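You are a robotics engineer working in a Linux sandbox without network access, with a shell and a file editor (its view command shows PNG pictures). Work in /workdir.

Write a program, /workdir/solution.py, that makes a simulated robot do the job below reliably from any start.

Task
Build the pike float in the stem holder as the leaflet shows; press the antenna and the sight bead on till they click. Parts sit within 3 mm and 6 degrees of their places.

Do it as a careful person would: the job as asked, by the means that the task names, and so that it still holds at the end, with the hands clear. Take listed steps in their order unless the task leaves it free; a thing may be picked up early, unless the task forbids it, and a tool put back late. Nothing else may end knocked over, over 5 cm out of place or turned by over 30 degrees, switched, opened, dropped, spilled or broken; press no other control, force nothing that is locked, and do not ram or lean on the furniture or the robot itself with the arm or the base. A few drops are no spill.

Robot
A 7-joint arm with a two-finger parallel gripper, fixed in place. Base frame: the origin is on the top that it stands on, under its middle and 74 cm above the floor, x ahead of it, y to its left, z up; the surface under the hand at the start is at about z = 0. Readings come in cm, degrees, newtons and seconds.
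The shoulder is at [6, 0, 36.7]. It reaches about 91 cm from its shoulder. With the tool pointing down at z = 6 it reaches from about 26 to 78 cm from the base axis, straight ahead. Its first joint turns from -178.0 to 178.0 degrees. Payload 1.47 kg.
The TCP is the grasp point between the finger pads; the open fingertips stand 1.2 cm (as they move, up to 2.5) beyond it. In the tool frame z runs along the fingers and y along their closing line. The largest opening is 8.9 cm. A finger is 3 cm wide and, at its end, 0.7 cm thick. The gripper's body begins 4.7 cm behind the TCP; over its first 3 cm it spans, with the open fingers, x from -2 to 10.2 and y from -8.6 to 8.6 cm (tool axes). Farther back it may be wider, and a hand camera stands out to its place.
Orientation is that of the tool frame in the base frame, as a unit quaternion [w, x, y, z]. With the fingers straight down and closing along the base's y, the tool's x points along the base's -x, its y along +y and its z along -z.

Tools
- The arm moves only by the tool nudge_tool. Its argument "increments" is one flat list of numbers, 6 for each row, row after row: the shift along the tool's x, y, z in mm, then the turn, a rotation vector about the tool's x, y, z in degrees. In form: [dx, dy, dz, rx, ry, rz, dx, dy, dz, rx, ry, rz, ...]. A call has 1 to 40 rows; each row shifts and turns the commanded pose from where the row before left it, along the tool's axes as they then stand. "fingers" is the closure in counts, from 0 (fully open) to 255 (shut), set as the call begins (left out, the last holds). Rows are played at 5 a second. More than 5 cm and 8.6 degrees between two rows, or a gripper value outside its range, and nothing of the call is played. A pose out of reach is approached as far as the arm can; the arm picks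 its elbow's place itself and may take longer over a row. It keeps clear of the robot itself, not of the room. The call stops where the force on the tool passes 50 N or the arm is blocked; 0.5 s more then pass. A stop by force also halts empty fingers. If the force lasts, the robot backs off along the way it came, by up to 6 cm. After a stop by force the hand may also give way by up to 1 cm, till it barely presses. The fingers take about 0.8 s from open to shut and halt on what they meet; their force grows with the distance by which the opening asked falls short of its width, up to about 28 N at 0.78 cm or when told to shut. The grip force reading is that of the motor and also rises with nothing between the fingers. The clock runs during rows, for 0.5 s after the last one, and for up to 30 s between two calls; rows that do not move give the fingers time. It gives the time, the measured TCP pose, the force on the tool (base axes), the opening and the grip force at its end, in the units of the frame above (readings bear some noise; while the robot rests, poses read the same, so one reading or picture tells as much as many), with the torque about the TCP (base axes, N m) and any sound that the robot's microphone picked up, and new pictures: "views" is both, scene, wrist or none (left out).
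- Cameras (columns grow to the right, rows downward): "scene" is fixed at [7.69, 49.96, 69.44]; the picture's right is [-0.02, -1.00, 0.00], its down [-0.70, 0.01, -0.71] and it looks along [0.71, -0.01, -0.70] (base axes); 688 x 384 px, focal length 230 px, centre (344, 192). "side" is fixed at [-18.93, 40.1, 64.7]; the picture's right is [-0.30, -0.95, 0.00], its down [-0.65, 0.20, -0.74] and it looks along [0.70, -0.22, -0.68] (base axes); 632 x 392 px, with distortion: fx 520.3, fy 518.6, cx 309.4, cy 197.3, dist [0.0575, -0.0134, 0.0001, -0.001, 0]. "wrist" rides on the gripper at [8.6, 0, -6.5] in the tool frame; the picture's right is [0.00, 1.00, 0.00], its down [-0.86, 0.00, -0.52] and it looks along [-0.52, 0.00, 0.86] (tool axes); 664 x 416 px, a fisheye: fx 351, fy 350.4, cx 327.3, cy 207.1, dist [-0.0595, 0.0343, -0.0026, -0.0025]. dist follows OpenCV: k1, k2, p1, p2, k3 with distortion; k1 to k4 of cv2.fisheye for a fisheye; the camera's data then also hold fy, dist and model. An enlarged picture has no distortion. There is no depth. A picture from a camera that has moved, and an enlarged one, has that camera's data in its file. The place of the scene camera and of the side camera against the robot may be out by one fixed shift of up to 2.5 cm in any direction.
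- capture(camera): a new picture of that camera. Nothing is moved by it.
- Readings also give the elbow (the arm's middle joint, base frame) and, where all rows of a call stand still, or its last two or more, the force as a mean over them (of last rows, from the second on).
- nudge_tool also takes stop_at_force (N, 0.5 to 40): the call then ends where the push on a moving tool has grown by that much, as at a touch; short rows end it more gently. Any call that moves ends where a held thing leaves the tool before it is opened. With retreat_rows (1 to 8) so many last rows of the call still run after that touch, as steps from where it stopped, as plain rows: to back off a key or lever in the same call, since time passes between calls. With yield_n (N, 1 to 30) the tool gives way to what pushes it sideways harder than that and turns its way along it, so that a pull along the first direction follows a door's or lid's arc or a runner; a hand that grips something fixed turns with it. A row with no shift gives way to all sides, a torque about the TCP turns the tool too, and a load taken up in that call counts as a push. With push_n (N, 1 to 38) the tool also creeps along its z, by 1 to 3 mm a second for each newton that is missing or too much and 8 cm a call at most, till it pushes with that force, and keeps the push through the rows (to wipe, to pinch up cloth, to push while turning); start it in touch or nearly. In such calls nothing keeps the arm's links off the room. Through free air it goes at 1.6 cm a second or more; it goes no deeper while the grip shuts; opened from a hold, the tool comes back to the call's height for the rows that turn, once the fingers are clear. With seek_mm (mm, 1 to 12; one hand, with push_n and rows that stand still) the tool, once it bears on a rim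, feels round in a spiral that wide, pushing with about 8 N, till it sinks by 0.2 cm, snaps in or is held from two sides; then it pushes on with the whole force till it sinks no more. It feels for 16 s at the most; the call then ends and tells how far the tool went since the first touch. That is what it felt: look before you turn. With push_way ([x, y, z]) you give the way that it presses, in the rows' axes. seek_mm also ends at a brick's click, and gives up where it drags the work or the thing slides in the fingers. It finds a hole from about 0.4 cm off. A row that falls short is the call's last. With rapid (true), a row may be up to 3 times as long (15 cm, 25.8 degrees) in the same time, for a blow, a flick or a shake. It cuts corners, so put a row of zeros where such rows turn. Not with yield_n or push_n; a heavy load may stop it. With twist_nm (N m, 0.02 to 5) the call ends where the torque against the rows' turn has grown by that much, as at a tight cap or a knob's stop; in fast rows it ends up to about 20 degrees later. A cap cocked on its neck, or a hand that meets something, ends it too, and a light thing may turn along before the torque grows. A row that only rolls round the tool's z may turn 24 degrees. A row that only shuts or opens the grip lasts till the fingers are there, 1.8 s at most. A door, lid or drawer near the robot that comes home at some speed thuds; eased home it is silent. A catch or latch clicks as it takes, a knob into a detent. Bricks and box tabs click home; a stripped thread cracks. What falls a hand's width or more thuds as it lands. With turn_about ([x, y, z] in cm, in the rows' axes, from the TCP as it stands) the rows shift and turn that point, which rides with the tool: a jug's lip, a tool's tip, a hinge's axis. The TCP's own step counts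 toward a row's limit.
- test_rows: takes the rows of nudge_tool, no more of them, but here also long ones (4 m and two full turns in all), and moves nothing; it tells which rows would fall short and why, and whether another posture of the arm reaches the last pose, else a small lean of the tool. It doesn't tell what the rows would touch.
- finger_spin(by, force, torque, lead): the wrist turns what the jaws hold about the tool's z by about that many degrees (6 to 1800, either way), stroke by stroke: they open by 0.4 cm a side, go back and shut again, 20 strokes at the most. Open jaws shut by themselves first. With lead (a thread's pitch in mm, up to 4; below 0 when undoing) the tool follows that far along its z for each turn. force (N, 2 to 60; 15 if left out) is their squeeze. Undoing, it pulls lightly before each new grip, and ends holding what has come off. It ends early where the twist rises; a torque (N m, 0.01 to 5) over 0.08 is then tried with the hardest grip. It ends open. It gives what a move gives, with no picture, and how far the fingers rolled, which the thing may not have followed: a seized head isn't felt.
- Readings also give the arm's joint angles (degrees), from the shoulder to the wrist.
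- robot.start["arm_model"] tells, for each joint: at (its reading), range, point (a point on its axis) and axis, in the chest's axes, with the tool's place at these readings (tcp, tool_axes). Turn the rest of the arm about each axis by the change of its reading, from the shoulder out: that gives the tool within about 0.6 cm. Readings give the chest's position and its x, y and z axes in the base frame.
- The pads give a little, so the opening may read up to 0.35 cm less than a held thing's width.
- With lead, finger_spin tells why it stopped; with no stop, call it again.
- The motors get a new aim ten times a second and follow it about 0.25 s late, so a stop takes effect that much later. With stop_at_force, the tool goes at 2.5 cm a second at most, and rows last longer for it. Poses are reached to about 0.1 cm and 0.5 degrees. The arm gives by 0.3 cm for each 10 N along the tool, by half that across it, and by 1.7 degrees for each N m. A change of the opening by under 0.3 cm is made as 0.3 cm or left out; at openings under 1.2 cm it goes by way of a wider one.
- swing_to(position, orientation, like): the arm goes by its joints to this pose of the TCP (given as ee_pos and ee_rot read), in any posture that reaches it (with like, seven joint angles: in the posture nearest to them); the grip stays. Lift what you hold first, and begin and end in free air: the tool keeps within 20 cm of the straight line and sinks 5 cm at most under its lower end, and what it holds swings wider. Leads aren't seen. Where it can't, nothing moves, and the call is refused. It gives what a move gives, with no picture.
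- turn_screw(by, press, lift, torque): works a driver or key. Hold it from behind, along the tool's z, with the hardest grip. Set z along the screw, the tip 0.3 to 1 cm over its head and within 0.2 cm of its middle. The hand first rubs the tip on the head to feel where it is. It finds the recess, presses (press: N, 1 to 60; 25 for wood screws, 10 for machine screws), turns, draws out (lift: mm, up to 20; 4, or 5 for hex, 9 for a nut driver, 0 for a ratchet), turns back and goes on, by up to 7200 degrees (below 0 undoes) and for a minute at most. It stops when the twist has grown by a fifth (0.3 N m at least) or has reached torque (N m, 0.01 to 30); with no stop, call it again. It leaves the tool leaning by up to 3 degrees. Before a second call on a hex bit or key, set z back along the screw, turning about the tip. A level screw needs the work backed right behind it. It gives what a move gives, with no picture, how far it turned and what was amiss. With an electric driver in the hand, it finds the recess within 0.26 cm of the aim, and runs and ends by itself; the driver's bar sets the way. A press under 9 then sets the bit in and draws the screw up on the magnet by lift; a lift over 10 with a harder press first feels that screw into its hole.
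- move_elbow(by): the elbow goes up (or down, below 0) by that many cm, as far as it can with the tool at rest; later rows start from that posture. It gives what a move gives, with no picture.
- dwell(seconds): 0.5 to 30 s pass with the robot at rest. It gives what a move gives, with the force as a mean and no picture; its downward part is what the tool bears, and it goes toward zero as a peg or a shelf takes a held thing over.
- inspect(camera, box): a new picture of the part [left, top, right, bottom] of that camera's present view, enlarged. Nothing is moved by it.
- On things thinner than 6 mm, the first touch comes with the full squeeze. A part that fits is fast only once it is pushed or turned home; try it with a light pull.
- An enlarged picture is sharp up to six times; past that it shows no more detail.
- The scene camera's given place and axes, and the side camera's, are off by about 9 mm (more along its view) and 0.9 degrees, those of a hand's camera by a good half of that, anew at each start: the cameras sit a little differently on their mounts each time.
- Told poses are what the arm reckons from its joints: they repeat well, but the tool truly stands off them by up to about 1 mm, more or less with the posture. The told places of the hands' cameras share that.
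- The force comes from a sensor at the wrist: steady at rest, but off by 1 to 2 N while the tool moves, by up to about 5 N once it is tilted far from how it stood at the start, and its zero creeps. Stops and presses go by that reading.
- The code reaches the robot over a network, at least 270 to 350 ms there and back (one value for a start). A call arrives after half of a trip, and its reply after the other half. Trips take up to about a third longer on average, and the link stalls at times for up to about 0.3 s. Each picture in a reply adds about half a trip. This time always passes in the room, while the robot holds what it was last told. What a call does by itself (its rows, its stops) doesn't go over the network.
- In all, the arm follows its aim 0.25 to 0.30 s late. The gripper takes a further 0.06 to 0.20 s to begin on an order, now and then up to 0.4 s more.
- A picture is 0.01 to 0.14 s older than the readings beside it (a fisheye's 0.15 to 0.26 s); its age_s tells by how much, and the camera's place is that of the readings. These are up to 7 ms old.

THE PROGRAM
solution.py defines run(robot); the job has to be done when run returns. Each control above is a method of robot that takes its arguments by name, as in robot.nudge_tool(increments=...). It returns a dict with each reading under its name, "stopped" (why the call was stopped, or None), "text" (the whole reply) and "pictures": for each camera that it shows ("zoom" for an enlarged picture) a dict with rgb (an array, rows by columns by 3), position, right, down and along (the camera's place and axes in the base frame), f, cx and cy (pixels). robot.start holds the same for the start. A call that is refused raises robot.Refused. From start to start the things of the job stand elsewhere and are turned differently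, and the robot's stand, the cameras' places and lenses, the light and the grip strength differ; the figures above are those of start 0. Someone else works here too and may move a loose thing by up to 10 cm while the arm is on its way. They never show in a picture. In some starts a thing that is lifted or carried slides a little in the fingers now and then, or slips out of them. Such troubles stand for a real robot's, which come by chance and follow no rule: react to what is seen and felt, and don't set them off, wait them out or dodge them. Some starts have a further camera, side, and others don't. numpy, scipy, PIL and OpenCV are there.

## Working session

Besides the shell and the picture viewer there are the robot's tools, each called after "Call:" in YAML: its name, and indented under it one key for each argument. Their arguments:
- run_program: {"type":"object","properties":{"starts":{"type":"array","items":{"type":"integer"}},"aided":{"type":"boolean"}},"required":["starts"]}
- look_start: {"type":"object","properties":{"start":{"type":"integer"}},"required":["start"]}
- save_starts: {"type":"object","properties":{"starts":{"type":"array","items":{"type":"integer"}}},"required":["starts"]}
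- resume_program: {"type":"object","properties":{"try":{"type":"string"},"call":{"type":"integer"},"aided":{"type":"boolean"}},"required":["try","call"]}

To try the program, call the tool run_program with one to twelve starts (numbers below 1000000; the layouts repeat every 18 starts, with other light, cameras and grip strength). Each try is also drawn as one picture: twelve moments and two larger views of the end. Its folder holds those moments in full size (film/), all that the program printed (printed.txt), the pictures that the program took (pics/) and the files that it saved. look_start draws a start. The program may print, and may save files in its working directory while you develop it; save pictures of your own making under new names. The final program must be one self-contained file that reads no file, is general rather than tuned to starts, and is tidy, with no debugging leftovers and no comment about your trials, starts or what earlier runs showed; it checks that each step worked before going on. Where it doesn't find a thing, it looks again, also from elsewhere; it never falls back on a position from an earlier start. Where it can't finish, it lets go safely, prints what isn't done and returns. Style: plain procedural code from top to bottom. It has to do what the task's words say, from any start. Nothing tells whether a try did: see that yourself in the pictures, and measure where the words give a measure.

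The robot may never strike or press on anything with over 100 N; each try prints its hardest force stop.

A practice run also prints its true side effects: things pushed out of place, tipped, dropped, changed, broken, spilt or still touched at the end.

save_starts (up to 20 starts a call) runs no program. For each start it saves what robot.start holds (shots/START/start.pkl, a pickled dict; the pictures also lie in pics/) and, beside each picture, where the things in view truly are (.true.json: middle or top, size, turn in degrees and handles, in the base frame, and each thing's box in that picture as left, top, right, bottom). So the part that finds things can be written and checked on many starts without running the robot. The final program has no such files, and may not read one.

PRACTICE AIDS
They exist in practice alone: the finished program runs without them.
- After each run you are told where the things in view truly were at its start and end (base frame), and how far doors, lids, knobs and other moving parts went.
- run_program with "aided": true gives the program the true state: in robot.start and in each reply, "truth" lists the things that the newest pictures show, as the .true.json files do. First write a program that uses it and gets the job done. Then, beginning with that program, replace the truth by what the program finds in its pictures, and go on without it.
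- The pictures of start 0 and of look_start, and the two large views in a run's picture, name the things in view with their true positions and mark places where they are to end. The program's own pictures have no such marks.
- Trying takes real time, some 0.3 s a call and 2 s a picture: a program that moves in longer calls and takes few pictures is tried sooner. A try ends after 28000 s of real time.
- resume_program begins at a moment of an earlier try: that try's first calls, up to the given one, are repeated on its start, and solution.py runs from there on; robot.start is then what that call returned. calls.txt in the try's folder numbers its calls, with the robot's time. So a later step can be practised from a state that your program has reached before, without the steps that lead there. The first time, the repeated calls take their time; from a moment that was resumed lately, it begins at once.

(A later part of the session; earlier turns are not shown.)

View /workdir/dev/a.png

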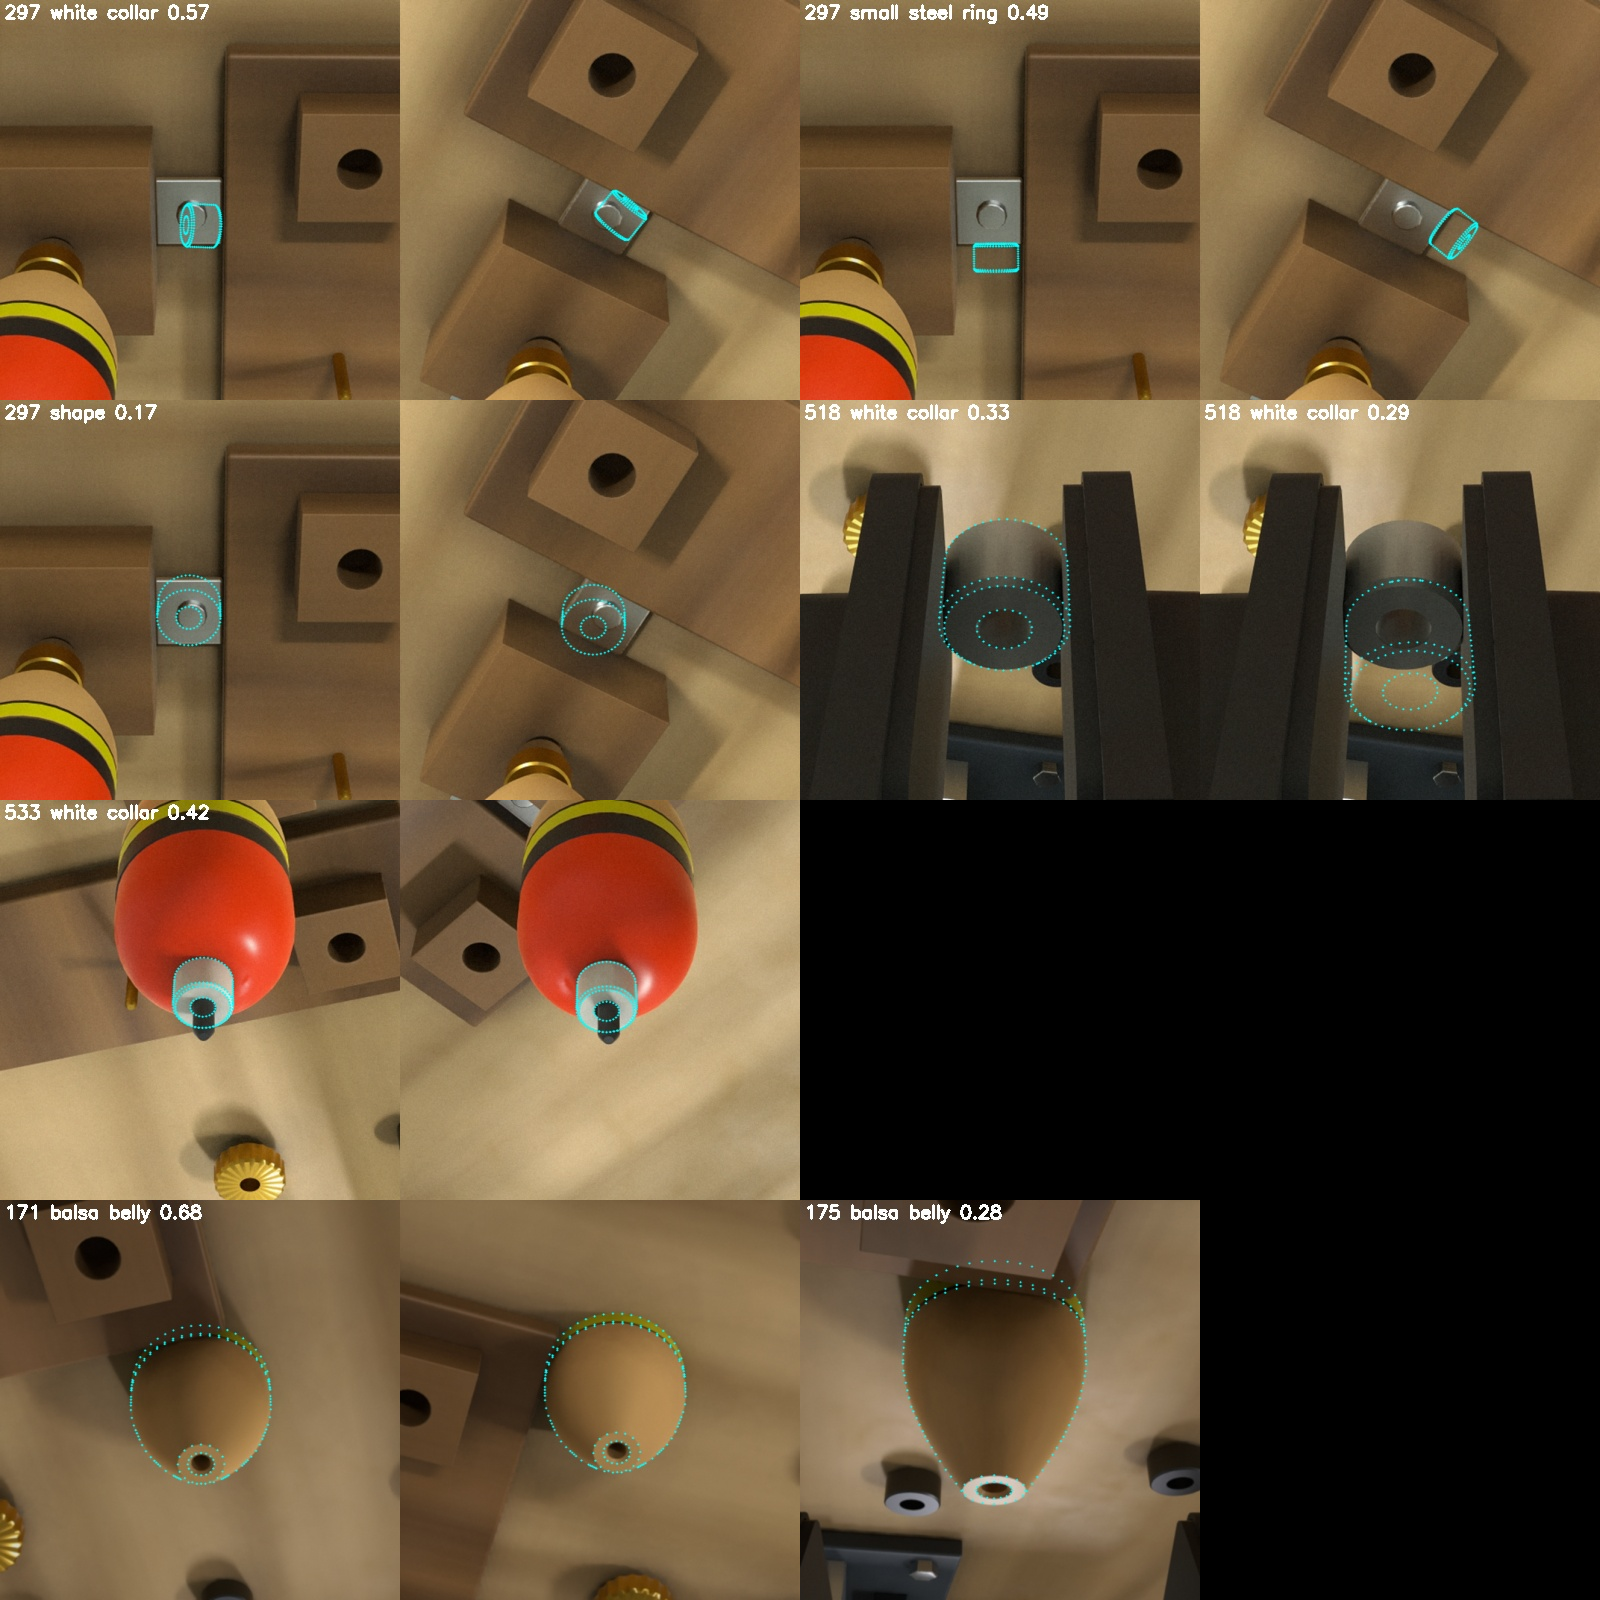

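```bash
cd /workdir/dev; wc -l p*.py hook.py; cat mk.sh; cat p1_head.py p2_move.py
```

```text
  167 p1_head.py
  106 p2_move.py
  208 p3_see.py
  164 p4_survey.py
   82 p5_room.py
  306 p6_job.py
   78 hook.py
 1111 total
#!/bin/bash
cd /workdir/dev
cat p1_head.py p2_move.py p3_see.py p4_survey.py p5_room.py p6_job.py > ../solution.py
if [ "$1" != final ]; then cat hook.py >> ../solution.py; fi
python3 -c "import ast;ast.parse(open('/workdir/solution.py').read())" && wc -l ../solution.py
"""Builds the pike float in the stem holder, working from the wrist camera and the force sensor.

Lengths are in cm, angles in degrees, forces in N. A part's pose is its centre and its axis;
the axis is the direction that points up in the finished float.
"""
import cv2
import numpy as np
from scipy import ndimage
from scipy.optimize import least_squares
from scipy.spatial.transform import Rotation

UP = np.array([0.0, 0.0, 1.0])
FULL_OPENING = 8.88
TRAVEL_HEIGHT = 29.0
HOLDER_TOP = 3.0
BOARD_TOP = 1.0
CELL = 0.25
MAP_CELLS = 384
LEVEL_SHIFT = [1, 1, 0.001, 0.01]  # a fit's play where the height and the axis are known
LEVELS = [0.3, 1.6, 3.6, 6.0, 9.0, 13.0]

# Ranges of log(red / green), log(blue / green) and log(brightness), each relative to the bench.
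COLOURS = {
    "bench": [(-0.07, 0.07), (-0.16, 0.13), (-9, 9)],
    "dark wood": [(0.06, 0.28), (-0.28, 0.15), (-9, 9)],
    "balsa": [(0.0, 0.11), (-0.3, -0.04), (-0.35, 9)],
    "grey": [(-0.34, -0.09), (0.16, 0.55), (-9, 9)],
    "steel": [(-0.34, -0.09), (0.16, 0.55), (-0.25, 0.2)],
    "mirror": [(-0.055, 9), (-9, 0.1), (-9, 9)],
    "white": [(-0.34, -0.09), (0.16, 0.55), (0.12, 9)],
    "shaded white": [(-0.34, -0.055), (0.09, 0.55), (-9, 9)],
    "dark": [(-0.3, 0.08), (0.02, 0.55), (-9, -0.35)],
    "brass": [(0.0, 0.4), (-9, -0.35), (-9, 9)],
    "yellow": [(-0.22, 0.02), (-9, -0.28), (-9, 9)],
    "lime": [(-9, -0.2), (-9, -0.5), (-9, 9)],
    "orange": [(0.6, 9), (-9, 0.1), (-9, 9)],
    "red": [(0.6, 9), (0.15, 9), (-9, 9)],
}


# ---------------------------------------------------------------- the parts

def turned_shape(profile, **facts):
    """A round shape. Its profile lists (radius, height, colour of the surface from there on)."""
    points = np.array([point[:2] for point in profile], float)
    paints = [point[2] for point in profile[:-1]]
    height = points[:, 1].max()
    slopes = np.diff(points, axis=0)
    slopes /= np.linalg.norm(slopes, axis=1)[:, None]
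    creased = [slopes[i] @ slopes[i + 1] < 0.8 or paints[i] != paints[i + 1] for i in range(len(slopes) - 1)]
    return dict(profile=points - [0, height / 2], slopes=slopes, paints=paints, height=height,
                radius=points[:, 0].max(), creased=[points[0, 0] > 0, *creased, points[-1, 0] > 0.01], **facts)


def ring_profile(radius, height, face, side):
    return [(0.293, 0, face), (radius - 0.06, 0, None), (radius, 0.06, side), (radius, height - 0.06, None),
            (radius - 0.06, height, face), (0.293, height, None)]


# seat: the height of the part's underside in the float; grip: the height on the part where the
# fingers take it; tilts: the angles of its axis from the vertical at which it can rest.
STEM = turned_shape(
    [(0, 0, "dark"), (0.6, 0, "dark"), (0.6, 2.7, "dark"), (0.24, 2.7, "dark"), (0.24, 14.9, "dark"),
     (0.12, 15.2, "dark"), (0, 15.2, None)],
    name="stem", colours=["dark"], seat=0.6, grip=12.2, tilts=[0])
STEEL_RING = turned_shape(
    ring_profile(0.735, 0.9, "grey", "mirror"),
    name="small steel ring", colours=["steel"], seat=3.3, grip=0.45, tilts=[0, 90], reversible=True)
BRASS_RING = turned_shape(
    ring_profile(1.05, 0.9, "brass", "brass"),
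    name="large brass ring", colours=["brass"], seat=4.2, grip=0.45, tilts=[0, 90], reversible=True)
BELLY = turned_shape(
    [(0.4, 0, "balsa"), (0.7, 0, "balsa"), (1.24, 0.8, "balsa"), (1.69, 1.6, "balsa"), (2.05, 2.4, "balsa"),
     (2.27, 3.3, "balsa"), (2.3, 4.08, None), (2.3, 4.2, "yellow"), (2.3, 4.8, "balsa"), (0.293, 4.8, None)],
    name="balsa belly", colours=["balsa", "yellow"], seat=5.1, grip=4.2, tilts=[0, 73, 180])
BAND = turned_shape(
    ring_profile(2.3, 0.9, "grey", None),
    name="black band", colours=["grey"], seat=9.9, grip=0.45, tilts=[0], reversible=True)
CROWN = turned_shape(
    [(r, z, "orange") for r, z in [(0.293, 0), (2.3, 0), (2.3, 0.53), (2.27, 1.23), (2.18, 1.69), (2.02, 2.07),
                                   (1.81, 2.38), (1.54, 2.62), (1.21, 2.81), (0.81, 2.93), (0.293, 2.98)]],
    name="orange crown", colours=["orange"], seat=10.8, grip=0.7, tilts=[0, 180])
COLLAR = turned_shape(
    ring_profile(0.7, 1.0, "white", "shaded white"),
    name="white collar", colours=["white"], seat=13.8, grip=0.5, tilts=[0, 90], reversible=True)
ANTENNA = turned_shape(
    [(0.26, 0, "lime"), (0.6, 0, "lime"), (0.6, 2.18, None), (0.6, 2.66, "lime"), (0.6, 4.69, "lime"),
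     (0.54, 4.75, "lime"), (0.245, 4.75, "lime"), (0.245, 5.45, "lime"), (0.165, 5.6, "lime"), (0, 5.6, None)],
    name="lime antenna", colours=["lime"], seat=14.9, grip=3.6, tilts=[0, 90], clicks=True)
BEAD = turned_shape(
    [(0.26, 0, "red")] + [(1.145 * np.cos(a), 0.87 + 1.145 * np.sin(a), "red")
                          for a in np.linspace(-np.arcsin(0.87 / 1.145), np.pi / 2, 14)],
    name="red sight bead", colours=["red"], seat=19.7, grip=0.87, tilts=[0, 180], clicks=True)
PARTS = [STEM, STEEL_RING, BRASS_RING, BELLY, BAND, CROWN, COLLAR, ANTENNA, BEAD]
SPACER = turned_shape([(0.4, 0, None), (1.0, 0, "dark"), (1.0, 1.0, "grey"), (0.4, 1.0, None)], tilts=[0])
LOOKALIKES = [STEEL_RING, COLLAR, SPACER]
HOLE = turned_shape([(0.635, 0, None), (0.635, 0.01, None)])
STEM_TIP = turned_shape([(0.24, 0, "dark"), (0.24, 0.6, "dark"), (0.12, 0.9, "dark"), (0, 0.9, None)])
STEM_TIP["creased"][0] = False

now = {}      # the latest readings
arm = {}      # the arm's joint axes
camera = {}   # the wrist camera's lens, its mount and the bench's colour in its pictures
world = {}    # the holder's place, the survey pictures, the obstacles and the parts' poses


# ---------------------------------------------------------------- geometry

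def unit(vectors):
    return vectors / (np.linalg.norm(vectors, axis=-1, keepdims=True) + 1e-12)


def turn(degrees):
    """The rotation matrix of a rotation vector."""
    return Rotation.from_rotvec(np.radians(degrees)).as_matrix()


def heading(degrees):
    angle = np.radians(degrees)
    return np.stack([np.cos(angle), np.sin(angle), np.zeros_like(angle)], -1)


def bearing(vector):
    return np.degrees(np.arctan2(vector[1], vector[0]))


def wrapped(degrees):
    return (degrees + 180) % 360 - 180


def at_height(point, height):
    return np.array([point[0], point[1], height])


def tool_axes(yaw, pitch=0.0):
    """Fingers down and the camera looking towards yaw; pitch swings the fingers that way."""
    return turn([0, 0, yaw]) @ turn([0, -pitch, 0]) @ np.diag([-1.0, 1.0, -1.0])


def square_grid(half, count):
    x, y = np.meshgrid(*[np.linspace(-half, half, count)] * 2, indexing="ij")
    return np.stack([x, y, np.zeros_like(x)], -1)


def rest_height(part, axis):
    """How high the part's centre is above what it rests on."""
    radius, height = part["profile"].T
    return np.max(radius * np.hypot(axis[0], axis[1]) - height * axis[2])


def along(part, pose, height):
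    """The point of a part's axis at this height above its underside."""
    return pose[0] + pose[1] * (height - part["height"] / 2)


def seated_pose(part):
    return at_height(world["holder"], part["seat"] + part["height"] / 2), UP


def grip_width(part):
    return 2 * np.interp(part["grip"] - part["height"] / 2, *part["profile"][1:-1, ::-1].T)


def extent(part):
    return np.hypot(part["radius"], part["height"] / 2)


# ---------------------------------------------------------------- moving

def note(reply):
    w, x, y, z = reply["ee_rot"]
    now.update(position=np.array(reply["ee_pos"]), axes=Rotation.from_quat([x, y, z, w]).as_matrix(),
               opening=reply["opening"], force=np.array(reply["ft_force"]))
    if any(line.startswith("heard") and ("snap" in line or "click" in line) for line in reply["text"].split("\n")):
        now["clicked"] = True
    return not reply.get("stopped")


def learn_arm(start):
    model, chest = start["arm_model"], np.array(start["chest position"])
    arm.update(angles=np.array(model["at"]), limits=np.array(model["range"]), axes=unit(np.array(model["axis"])),
               points=np.array(model["point"]) + chest, tcp=np.array(model["tcp"]) + chest,
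               tool=Rotation.from_matrix(np.array(model["tool_axes"]).T).as_matrix())
    arm["base"] = at_height(arm["points"][0], 0)


def forward(joints):
    """The tool's position and axes, and the joints' points and axes, at these joint angles."""
    rotation, shift, points, axes = np.eye(3), np.zeros(3), [], []
    for point, axis, swivel in zip(arm["points"], arm["axes"], turn(arm["axes"] * (joints - arm["angles"])[:, None])):
        points.append(rotation @ point + shift)
        axes.append(rotation @ axis)
        rotation = rotation @ swivel
        shift = points[-1] - rotation @ point
    return rotation @ arm["tcp"] + shift, rotation @ arm["tool"], np.array(points), np.array(axes)


def posture(position, axes):
    """Joint angles that reach the pose with the elbow up, or None."""
    joints = np.array([bearing(position - arm["base"]), 10, 0, 100, 0, 70, 0])
    roll = forward(joints)[1].T @ axes
    joints[6] = bearing([roll[0, 0] + roll[1, 1], roll[1, 0] - roll[0, 1]])
    free = [0, 1, 3, 4, 5, 6]
    for _ in range(40):
        tcp, tool, points, joint_axes = forward(joints)
        error = np.r_[position - tcp, 30 * Rotation.from_matrix(axes @ tool.T).as_rotvec()]
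        if np.linalg.norm(error) < 0.02:
            joints[6] = wrapped(joints[6])
            return joints if (abs(joints - arm["limits"].mean(1)) < np.ptp(arm["limits"], axis=1) / 2 - 5).all() else None
        jacobian = np.c_[np.cross(joint_axes, tcp - points), 30 * joint_axes].T[:, free]
        step = np.linalg.solve(jacobian.T @ jacobian + np.eye(6), jacobian.T @ error)
        joints[free] += np.degrees(step) * min(1, 0.4 / abs(step).max())
    return None


def swing(robot, position, axes):
    """Travels through free air to a pose. Tells whether it got there."""
    joints = posture(position, axes)
    if joints is None:
        return False
    x, y, z, w = Rotation.from_matrix(axes).as_quat().tolist()
    try:
        return note(robot.swing_to(position=position.tolist(), orientation=[w, x, y, z], like=joints.tolist()))
    except robot.Refused:
        return False


def nudge(robot, shift, axes=None, step=4.0, **options):
    """Moves along a straight line, turning to the given axes. Tells whether it ran unstopped."""
    spin = np.zeros(3) if axes is None else Rotation.from_matrix(now["axes"].T @ axes).as_rotvec(degrees=True)
    count = int(np.clip(np.ceil(max(np.linalg.norm(shift) / step, np.linalg.norm(spin) / 6)), 1, 40))
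    rows = [np.r_[10 * shift @ now["axes"] @ turn(spin * i / count), spin] / count for i in range(count)]
    return note(robot.nudge_tool(increments=np.ravel(rows).tolist(), **options))


def bring(robot, point, target, tolerance=0.04):
    """Brings a point that rides with the tool to a target, correcting what the joints leave over."""
    for _ in range(5):
        miss = target - now["position"] - now["axes"] @ point
        if np.hypot(miss[0], miss[1]) < tolerance and abs(miss[2]) < 0.2 or not nudge(robot, miss):
            return


def feel(robot, shift, step=0.5):
    """Moves until the hand or its load touches something. Tells whether the way was free."""
    return nudge(robot, shift, step=step, stop_at_force=4)


def travel(robot, position, axes):
    """Goes up, across and carefully down to a pose."""
    rise(robot)
    above = at_height(position, max(position[2], TRAVEL_HEIGHT))
    return swing(robot, above, axes) and (above[2] - position[2] < 0.1 or feel(robot, position - now["position"]))


def rise(robot):
    if now["position"][2] < TRAVEL_HEIGHT - 1:
        nudge(robot, UP * (TRAVEL_HEIGHT - now["position"][2]))


def closure(width):
    return int(np.clip(round(255 * (1 - width / FULL_OPENING)), 0, 255))


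def set_fingers(robot, width):
    nudge(robot, np.zeros(3), fingers=closure(width))


def fingertip(width):
    """How far the fingertips stand beyond the TCP at this opening."""
    return np.interp(width, [0, 1.6, 3.3, 4.7, 6.8, FULL_OPENING], [2.46, 2.56, 2.52, 2.38, 1.96, 1.26])
```

```bash
cd /workdir/dev; cat p3_see.py p4_survey.py
```

```text
# ---------------------------------------------------------------- pictures

def learn_camera(start):
    lens = dict(start["pictures"]["wrist"])
    lens["position"] = (lens["position"] - now["position"]) @ now["axes"]
    for axis in ("right", "down", "along"):
        lens[axis] = lens[axis] @ now["axes"]
    camera.update(lens=lens, mount=np.zeros(6), bench=None)


def eye(view):
    return view["position"] + view["tool"] @ camera["mount"][:3]


def project(view, points):
    axes = np.array([view["right"], view["down"], view["along"]]) @ turn(view["tool"] @ camera["mount"][3:]).T
    x, y, z = np.tensordot(axes, points - eye(view), (1, -1))
    if view.get("model") == "fisheye":
        radius = np.hypot(x, y) + 1e-9
        angle = np.minimum(np.arctan2(radius, z), 1.4)
        scale = angle * np.polyval([*view["dist"][::-1], 1], angle ** 2) / radius
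    else:
        scale = 1 / np.maximum(z, 1e-3)
    return np.stack([view["f"] * x * scale + view["cx"], view.get("fy", view["f"]) * y * scale + view["cy"]], -1)


def sample(view, image, points):
    """The image's values at a two-dimensional array of points; NaN where they are out of view."""
    pixels = project(view, points).astype(np.float32)
    return cv2.remap(image, pixels, None, cv2.INTER_LINEAR, borderValue=(np.nan,) * 4)


def pixel_size(view, point):
    return np.linalg.norm(point - eye(view)) / view["f"]


def blurred(image, sigma):
    return cv2.GaussianBlur(image.astype(np.float32), (0, 0), sigma)


def likeness(view, colour):
    """For each pixel, from 0 to 1, how well it has the named colour."""
    low, high = np.array(COLOURS[colour], np.float32).T
    margin = np.minimum(view["tint"] - low, high - view["tint"]) / np.float32([0.04, 0.08, 0.2])
    return np.clip(margin.min(2) + 0.5, 0, 1)


def develop(view, tool):
    """Adds a smoothed picture and its colours relative to the bench, which shadows hardly alter."""
    wide = view.get("model") == "fisheye"
    view.update(tool=tool, smooth=blurred(view["rgb"], 0.8 if wide else 1.5))
    red, green, blue = np.moveaxis(np.log(view["smooth"] + 6), 2, 0)
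    tint = view["tint"] = np.dstack([red - green, blue - green, green])
    if camera["bench"] is None:
        wooden = (abs(tint[..., 0] - 0.27) < 0.2) & (abs(tint[..., 1] + 0.42) < 0.26)
        camera["bench"] = np.median(tint[wooden][:, :2], axis=0)
    tint[..., :2] -= camera["bench"]
    bench, box = likeness(view, "bench") + 1e-3, (31, 31) if wide else (301, 301)
    tint[..., 2] -= cv2.blur(green * bench, box) / cv2.blur(bench, box)
    if wide:
        rows, columns = np.indices(green.shape) / np.array(green.shape)[:, None, None]
        tint[(rows > 0.63) & (abs(columns - 0.5) > 0.15)] = np.nan  # the open fingers stand here
    return view


def capture(robot):
    return develop(robot.capture(camera="wrist")["pictures"]["wrist"], now["axes"])


def zoom(robot, point, reach):
    """An enlarged picture of what lies within reach of a point."""
    lens, local = dict(camera["lens"], tool=np.eye(3)), (point - now["position"]) @ now["axes"]
    size = np.array(lens["rgb"].shape[1::-1])
    half = int(np.clip(reach / pixel_size(lens, local), 56, size[1] // 2 - 1))
    middle = np.clip(project(lens, local), half, size - half).astype(int)
    box = np.r_[middle - half, middle + half].tolist()
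    return develop(robot.inspect(camera="wrist", box=box)["pictures"]["zoom"], now["axes"])


# ---------------------------------------------------------------- fitting shapes to pictures

def facing_frame(axis, sight):
    """Axes for a round shape: towards the camera, sideways and along the shape."""
    out = unit(sight - axis * (sight @ axis) + 1e-6 * np.roll(axis, 1))
    return np.array([out, np.cross(axis, out), axis])


def outline(shape, axis, sight):
    """Points, from the shape's centre, on the edges that a camera at sight sees, and their normals."""
    frame, profile, slopes = facing_frame(axis, sight), shape["profile"], shape["slopes"]
    far, _, high = frame @ sight
    spacing = max(shape["radius"], shape["height"] / 4) / 9
    points, tangents = [], []
    for i, (radius, height) in enumerate(profile):
        circle = heading(np.linspace(0, 360, int(np.clip(6 * radius / spacing, 16, 48)), endpoint=False))
        beside = slopes[max(i - 1, 0):i + 1, :, None]
        seen = beside[:, 1] * (far * circle[:, 0] - radius) > beside[:, 0] * (high - height)
        circle = circle[seen.any(0) & (shape["creased"][i] | ~seen.all(0)) | (shape is HOLE)]
        points.append(radius * circle + height * UP)
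        tangents.append(np.cross(UP, circle))
    grazing = (profile[:-1, 0] + slopes[:, 0] * (high - profile[:-1, 1]) / (slopes[:, 1] + 1e-9)) / far
    for i in np.flatnonzero(abs(grazing) < 1):
        count = int(np.ceil(np.linalg.norm(profile[i + 1] - profile[i]) / spacing))
        line = np.linspace(profile[i], profile[i + 1], 2 * count + 1)[1::2]
        for side in heading(np.degrees(np.arccos(grazing[i])) * np.array([-1, 1])):
            points.append(line @ [side, UP])
            tangents.append(np.tile(slopes[i] @ [side, UP], (count, 1)))
    points, tangents = np.concatenate(points) @ frame, np.concatenate(tangents) @ frame
    return points, unit(np.cross(points - sight, tangents))


def surfaces(shape, axis, sight):
    """For each colour of the shape, points on it that face a camera at sight."""
    frame, circle, painted = facing_frame(axis, sight), heading(np.arange(0.0, 360, 24)), {}
    for i, paint in enumerate(shape["paints"]):
        start, end = shape["profile"][i:i + 2]
        normals = (circle * shape["slopes"][i, 1] - UP * shape["slopes"][i, 0]) @ frame
        for radius, height in np.linspace(start, end, 2 * int(np.linalg.norm(end - start)) + 3)[1::2] if paint else []:
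            points = (circle * radius + UP * height) @ frame
            painted.setdefault(paint, []).extend(points[np.sum(unit(sight - points) * normals, 1) > 0.22])
    return {paint: np.array(points) for paint, points in painted.items() if points}


def nearest_edges(view, points, normals, window):
    """How far along each normal the picture has an edge, and how clear that edge is (0 to 1)."""
    pixel = pixel_size(view, points.mean(0))
    offsets = pixel * np.arange(-int(2.5 * window / pixel) - 3, int(2.5 * window / pixel) + 4)
    lines = sample(view, view["smooth"], points[:, None] + normals[:, None] * offsets[:, None])
    slope = np.nan_to_num(np.linalg.norm(np.gradient(lines, axis=1), axis=2))
    best = np.argmax((slope * np.exp(-0.5 * (offsets / window) ** 2))[:, 1:-1], axis=1) + 1
    before, peak, after = (slope[np.arange(len(best)), best + i] for i in (-1, 0, 1))
    fraction = np.clip((before - after) / (2 * (before - 2 * peak + after) - 1e-9), -1, 1)
    return offsets[best] + pixel * fraction, peak / (peak + 2.5)


def refine(shape, views, centre, axis, reach, play):
    """Pulls a pose onto the pictures' edges; play is how far it may shift (x, y, z) and lean.

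    Returns the pose and the share of the outline that the pictures bear out.
    """
    first_centre, first_axis = centre, axis
    looseness = np.r_[play[:3], np.radians([play[3]] * 3)]
    finest = max(0.025, 0.8 * pixel_size(views[0], centre))
    for window in np.r_[np.geomspace(max(reach, finest), finest, 10), finest, finest]:
        rows = [np.diag(2 * window / looseness)]
        gaps = [rows[0] @ np.r_[first_centre - centre, np.cross(axis, first_axis)]]
        support = []
        for view in views:
            points, normals = outline(shape, axis, eye(view) - centre)
            gap, clear = nearest_edges(view, centre + points, normals, window)
            weight = clear / np.sqrt(1 + (gap / window) ** 2)
            rows.append(np.c_[normals, np.cross(points, normals)] * weight[:, None])
            gaps.append(gap * weight)
            support.append(np.mean(weight > 0.4))
        step = np.linalg.lstsq(np.vstack(rows), np.concatenate(gaps), rcond=None)[0]
        centre, axis = centre + step[:3], turn(np.degrees(step[3:])) @ axis
    return centre, axis, np.mean(support)


def cue_maps(shape, view, sigma):
    """Pictures of where the view has edges and where it has each of the shape's colours."""
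    logarithm = np.log(blurred(view["rgb"], max(sigma, 1)) + 10)
    edges = max(sigma, 1) * np.linalg.norm(np.concatenate(np.gradient(logarithm, axis=(0, 1)), 2), axis=2)
    maps = {paint: blurred(likeness(view, paint), sigma) for paint in set(shape["paints"]) - {None}}
    return edges / (edges + 0.12), maps


def rate(shape, view, cues, centres, axis):
    """For each of the centres, how much edge lies on the outline and how well the colours agree."""
    def mean(image, points):
        return np.nan_to_num(sample(view, image, centres[:, None] + points)).mean(1)

    sight = eye(view) - centres.mean(0)
    colours = [mean(cues[1][paint], points) for paint, points in surfaces(shape, axis, sight).items()]
    return mean(cues[0], outline(shape, axis, sight)[0]), np.mean(colours or [np.ones(len(centres))], axis=0)


def match(shape, views, poses, offsets, play):
    """The best fit of a shape near any of the poses: its centre, its axis and a score from 0 to 1."""
    offsets = offsets.reshape(-1, 3)
    step = np.linalg.norm(offsets[1] - offsets[0])
    cues = [cue_maps(shape, view, 0.4 * step / pixel_size(view, poses[0][0])) for view in views]
    trials = []
    for centre, axis in poses:
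        edges, colours = np.mean([rate(shape, *seen, centre + offsets, axis) for seen in zip(views, cues)], axis=0)
        merit = edges * (colours + 0.3)
        trials.append((merit.max(), centre + offsets[merit.argmax()], axis))
    fits = []
    cues = [cue_maps(shape, view, 0.5) for view in views]
    for _, centre, axis in sorted(trials, key=lambda trial: -trial[0])[:4]:
        leaning = play if abs(axis[2]) > 0.99 or play is LEVEL_SHIFT else [*play[:3], max(play[3], 10)]
        centre, axis, support = refine(shape, views, centre, axis, step, leaning)
        colours = np.mean([rate(shape, *seen, centre[None], axis)[1] for seen in zip(views, cues)])
        fits.append((centre, axis, support * colours))
    return max(fits, key=lambda fit: fit[2])


def match_resting(part, views, spot):
    """Fits a part near a spot in each of the ways in which it can rest on the bench or on something flat."""
    axes = []
    for tilt in part["tilts"]:
        yaws = [0] if tilt in (0, 180) else range(0, 180 if part.get("reversible") else 360, 20)
        axes += [np.sin(np.radians(tilt)) * heading(yaw) + np.cos(np.radians(tilt)) * UP for yaw in yaws]
    poses = [(at_height(spot, floor + rest_height(part, axis)), axis) for axis in axes for floor in (0, BOARD_TOP)]
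    offsets = square_grid(3.2, 19) if part is BELLY else square_grid(1.4, 15)
    return match(part, views, poses, offsets, [1, 1, 0.5, 0.3])


# ---------------------------------------------------------------- surveying the bench

def around(image, inner, outer):
    """The mean of a map over the ring between two radii around each cell."""
    cells = int(outer / CELL) + 1
    distance = np.linalg.norm(square_grid(cells * CELL, 2 * cells + 1), axis=2)
    kernel = ((distance >= inner) & (distance <= outer)).astype(np.float32)
    return cv2.filter2D(np.nan_to_num(image), -1, kernel / kernel.sum())


def peaks(score, grid, least):
    """The places of a map's distinct peaks, the highest first."""
    found = (score == ndimage.maximum_filter(score, int(4 / CELL))) & (score > max(least, 0.4 * score.max()))
    return grid[found][np.argsort(-score[found])]


def bench_grid(middle):
    return at_height(middle, 0) + square_grid(CELL * (MAP_CELLS - 1) / 2, MAP_CELLS)


def holder_spot(views):
    """The place that looks most like a small dark-wood block with a hole in it and grey tabs beside it."""
    grid = bench_grid(np.mean([eye(view) + 25 * view["along"] for view in views], axis=0)) + UP * HOLDER_TOP
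    total = count = 0
    for view in views:
        cues = np.dstack([likeness(view, "dark wood"), likeness(view, "grey"), view["tint"][..., 2]])
        wood, grey, light = np.moveaxis(sample(view, cues, grid), 2, 0)
        block = np.maximum(around(wood, 1.2, 2.7) - around(wood, 4.8, 6.0), 0) * (around(grey, 5.5, 7.0) < 0.3)
        hole = np.clip(around(light, 1.0, 2.0) - around(light, 0, 0.45), 0, 1)
        total += ndimage.maximum_filter(block * hole * np.clip(around(grey, 3.3, 5.2) / 0.1, 0.4, 1), 5)
        count += np.isfinite(wood)
    return peaks(blurred(total / (count + 0.5), 2), grid, 0.06)[:1]


def calibrate(views, spot):
    """Finds the holder's hole and the camera's true mount from pictures of the hole taken from all sides."""
    sightings = []
    for view in views:
        centre, _, score = match(HOLE, [view], [(spot, UP)], square_grid(2.0, 33), LEVEL_SHIFT)
        if score > 0.6:
            sightings.append((view, project(view, centre)))

    def misses(unknowns):
        camera["mount"], hole = unknowns[:6], at_height(unknowns[6:], HOLDER_TOP)
        gaps = [(project(view, hole) - pixel) * pixel_size(view, hole) / 0.02 for view, pixel in sightings]
        return np.concatenate(gaps + [unknowns[:6] / 0.45])

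    solution = least_squares(misses, np.r_[np.zeros(6), spot[:2]], loss="cauchy", f_scale=3).x
    if np.sum(abs(misses(solution)[:-6]) < 5) < 14:
        camera["mount"] = np.zeros(6)
        return None
    return at_height(solution[6:], HOLDER_TOP)


def carve(view):
    """Clears from the obstacle map all the space through which the view sees the bench."""
    bench = likeness(view, "bench")
    low = np.maximum(bench, likeness(view, "dark wood"))
    for solid, level in zip(world["solid"], LEVELS):
        solid &= ~(sample(view, low if level > HOLDER_TOP else bench, world["grid"] + UP * level) > 0.7)


def bulky_things(views):
    """Where something broad, like a leaning leaflet or a wall, hides the bench from most views."""
    wood = np.array([sample(view, np.maximum(likeness(view, "bench"), likeness(view, "dark wood")), world["grid"])
                     for view in views])
    hidden = blurred(np.nansum(wood, axis=0) / (np.isfinite(wood).sum(0) + 0.01), 1) < 0.6
    for operation, size in [(cv2.MORPH_OPEN, 3), (cv2.MORPH_CLOSE, 5), (cv2.MORPH_OPEN, 45), (cv2.MORPH_CLOSE, 45)]:
        hidden = cv2.morphologyEx(hidden.astype(np.uint8), operation, cv2.getStructuringElement(cv2.MORPH_ELLIPSE, (size, size)))
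    return hidden


def part_spots(part):
    """Places where the survey pictures show a blob of the part's colour and size with wood around it."""
    radius, heights = part["radius"], [0.75 * part["height"]]
    if part is STEM:
        radius, heights = 0.25, [6, 9, 12, 15]
    elif part is ANTENNA:
        heights = [2, 4.5, 5.5]
    total = count = 0
    for view in world["views"]:
        wood = np.maximum(likeness(view, "bench"), likeness(view, "dark wood"))
        cues = np.dstack([np.max([likeness(view, colour) for colour in part["colours"]], axis=0), wood])
        for height in heights:
            colour, plain = np.moveaxis(sample(view, cues, world["grid"] + UP * height), 2, 0)
            blob = around(colour, 0.3 * (radius > 0.65), radius) - around(colour, radius + 0.3, radius + 0.8)
            total += np.maximum(blob, 0) * around(plain, radius + 0.6, radius + 1.6) ** 2
            count += np.isfinite(colour)
    off_holder = np.linalg.norm(world["grid"] - at_height(world["holder"], 0), axis=2) > 3.2
    return peaks(blurred(total / (count + len(heights)), 1) * off_holder, world["grid"], 0.04)


def map_bench(views):
    """Builds the obstacle map from survey pictures and notes where the loose parts seem to be."""
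    world.update(views=views, grid=bench_grid(world["holder"]),
                 solid=np.ones((len(LEVELS), MAP_CELLS, MAP_CELLS), bool), spots={}, poses={})
    world["bulky"] = bulky_things(views)
    for view in views:
        carve(view)
    for part in PARTS[world["built"]:]:
        spots = world["spots"][part["name"]] = part_spots(part)[:4]
        if len(spots):
            seeing = [view for view in views if np.isfinite(sample(view, view["tint"], spots[None, :1])).all()]
            nearest = sorted(seeing, key=lambda view: pixel_size(view, spots[0]))[:4]
            if nearest:
                world["poses"][part["name"]] = match_resting(part, nearest, spots[0])[:2]


    if "board" not in world and STEM["name"] in world["poses"] and ANTENNA["name"] in world["poses"]:
        world["board"] = [at_height(world["poses"][part["name"]][0], 0) for part in (STEM, ANTENNA)]


def tour(robot, middle, twist=0):
    """Takes the camera to places around a point, looking across it and outwards; yields at each."""
    rise(robot)
    for yaw, ahead, aside, pitch in [(45, -6, 9, 0), (135, -6, -9, 0), (225, -6, 9, 0), (315, -6, -9, 0),
                                     (315, 9, 0, -8), (225, 9, 0, -8), (135, 9, 0, -8), (45, 9, 0, -8)]:
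        yaw += bearing(middle - arm["base"]) + twist
        position = at_height(middle + ahead * heading(yaw) + aside * heading(yaw + 90), TRAVEL_HEIGHT + 2)
        if swing(robot, position, tool_axes(yaw, pitch)):
            yield


def study_holder(robot, spot):
    """Surveys the bench from around the holder and calibrates the camera on it. Tells whether it is the holder."""
    for _ in range(2):
        views, closeups = [], []
        for _ in tour(robot, spot):
            views.append(capture(robot))
            closeups.append(zoom(robot, spot, 4.5))
        spots = holder_spot(views) if views else []
        if not len(spots):
            return False
        spot, previous = spots[0], spot
        if np.linalg.norm(spot - previous) < 2.5:
            break
    for yaw in bearing(spot - arm["base"]) + np.array([45, 135, 225, 315]):
        if swing(robot, at_height(spot - 2 * heading(yaw), 21), tool_axes(yaw)):
            closeups.append(zoom(robot, spot, 4.5))
    world["holder"] = calibrate(closeups, spot)
    if world["holder"] is not None:
        map_bench(views)
    return world["holder"] is not None


def find_holder(robot):
    """Looks for the holder from high up, first ahead of the hand and then to either side."""
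    azimuth = bearing(now["position"] - arm["base"])
    nudge(robot, at_height(arm["base"] + 32 * heading(azimuth), 40) - now["position"])
    for direction in azimuth + np.array([0, 35, -35, 70, -70]):
        position = at_height(arm["base"] + 32 * heading(direction), 40)
        views = [capture(robot) for yaw in (45, -45) if swing(robot, position, tool_axes(direction + yaw))]
        if views and any(study_holder(robot, spot) for spot in holder_spot(views)):
            return True
    return False


def survey_again(robot, part, attempt):
    """Maps the bench anew, each time from other places, leaning towards where the part was last seen."""
    lean = world["poses"].get(part["name"], [world["holder"]])[0] - world["holder"]
    lean = unit(lean) * min(np.linalg.norm(lean), 8) if attempt % 2 == 0 else 6 * heading(130.0 * attempt)
    map_bench([capture(robot) for _ in tour(robot, world["holder"] + lean, 15 * (attempt % 3 - 1))])
```

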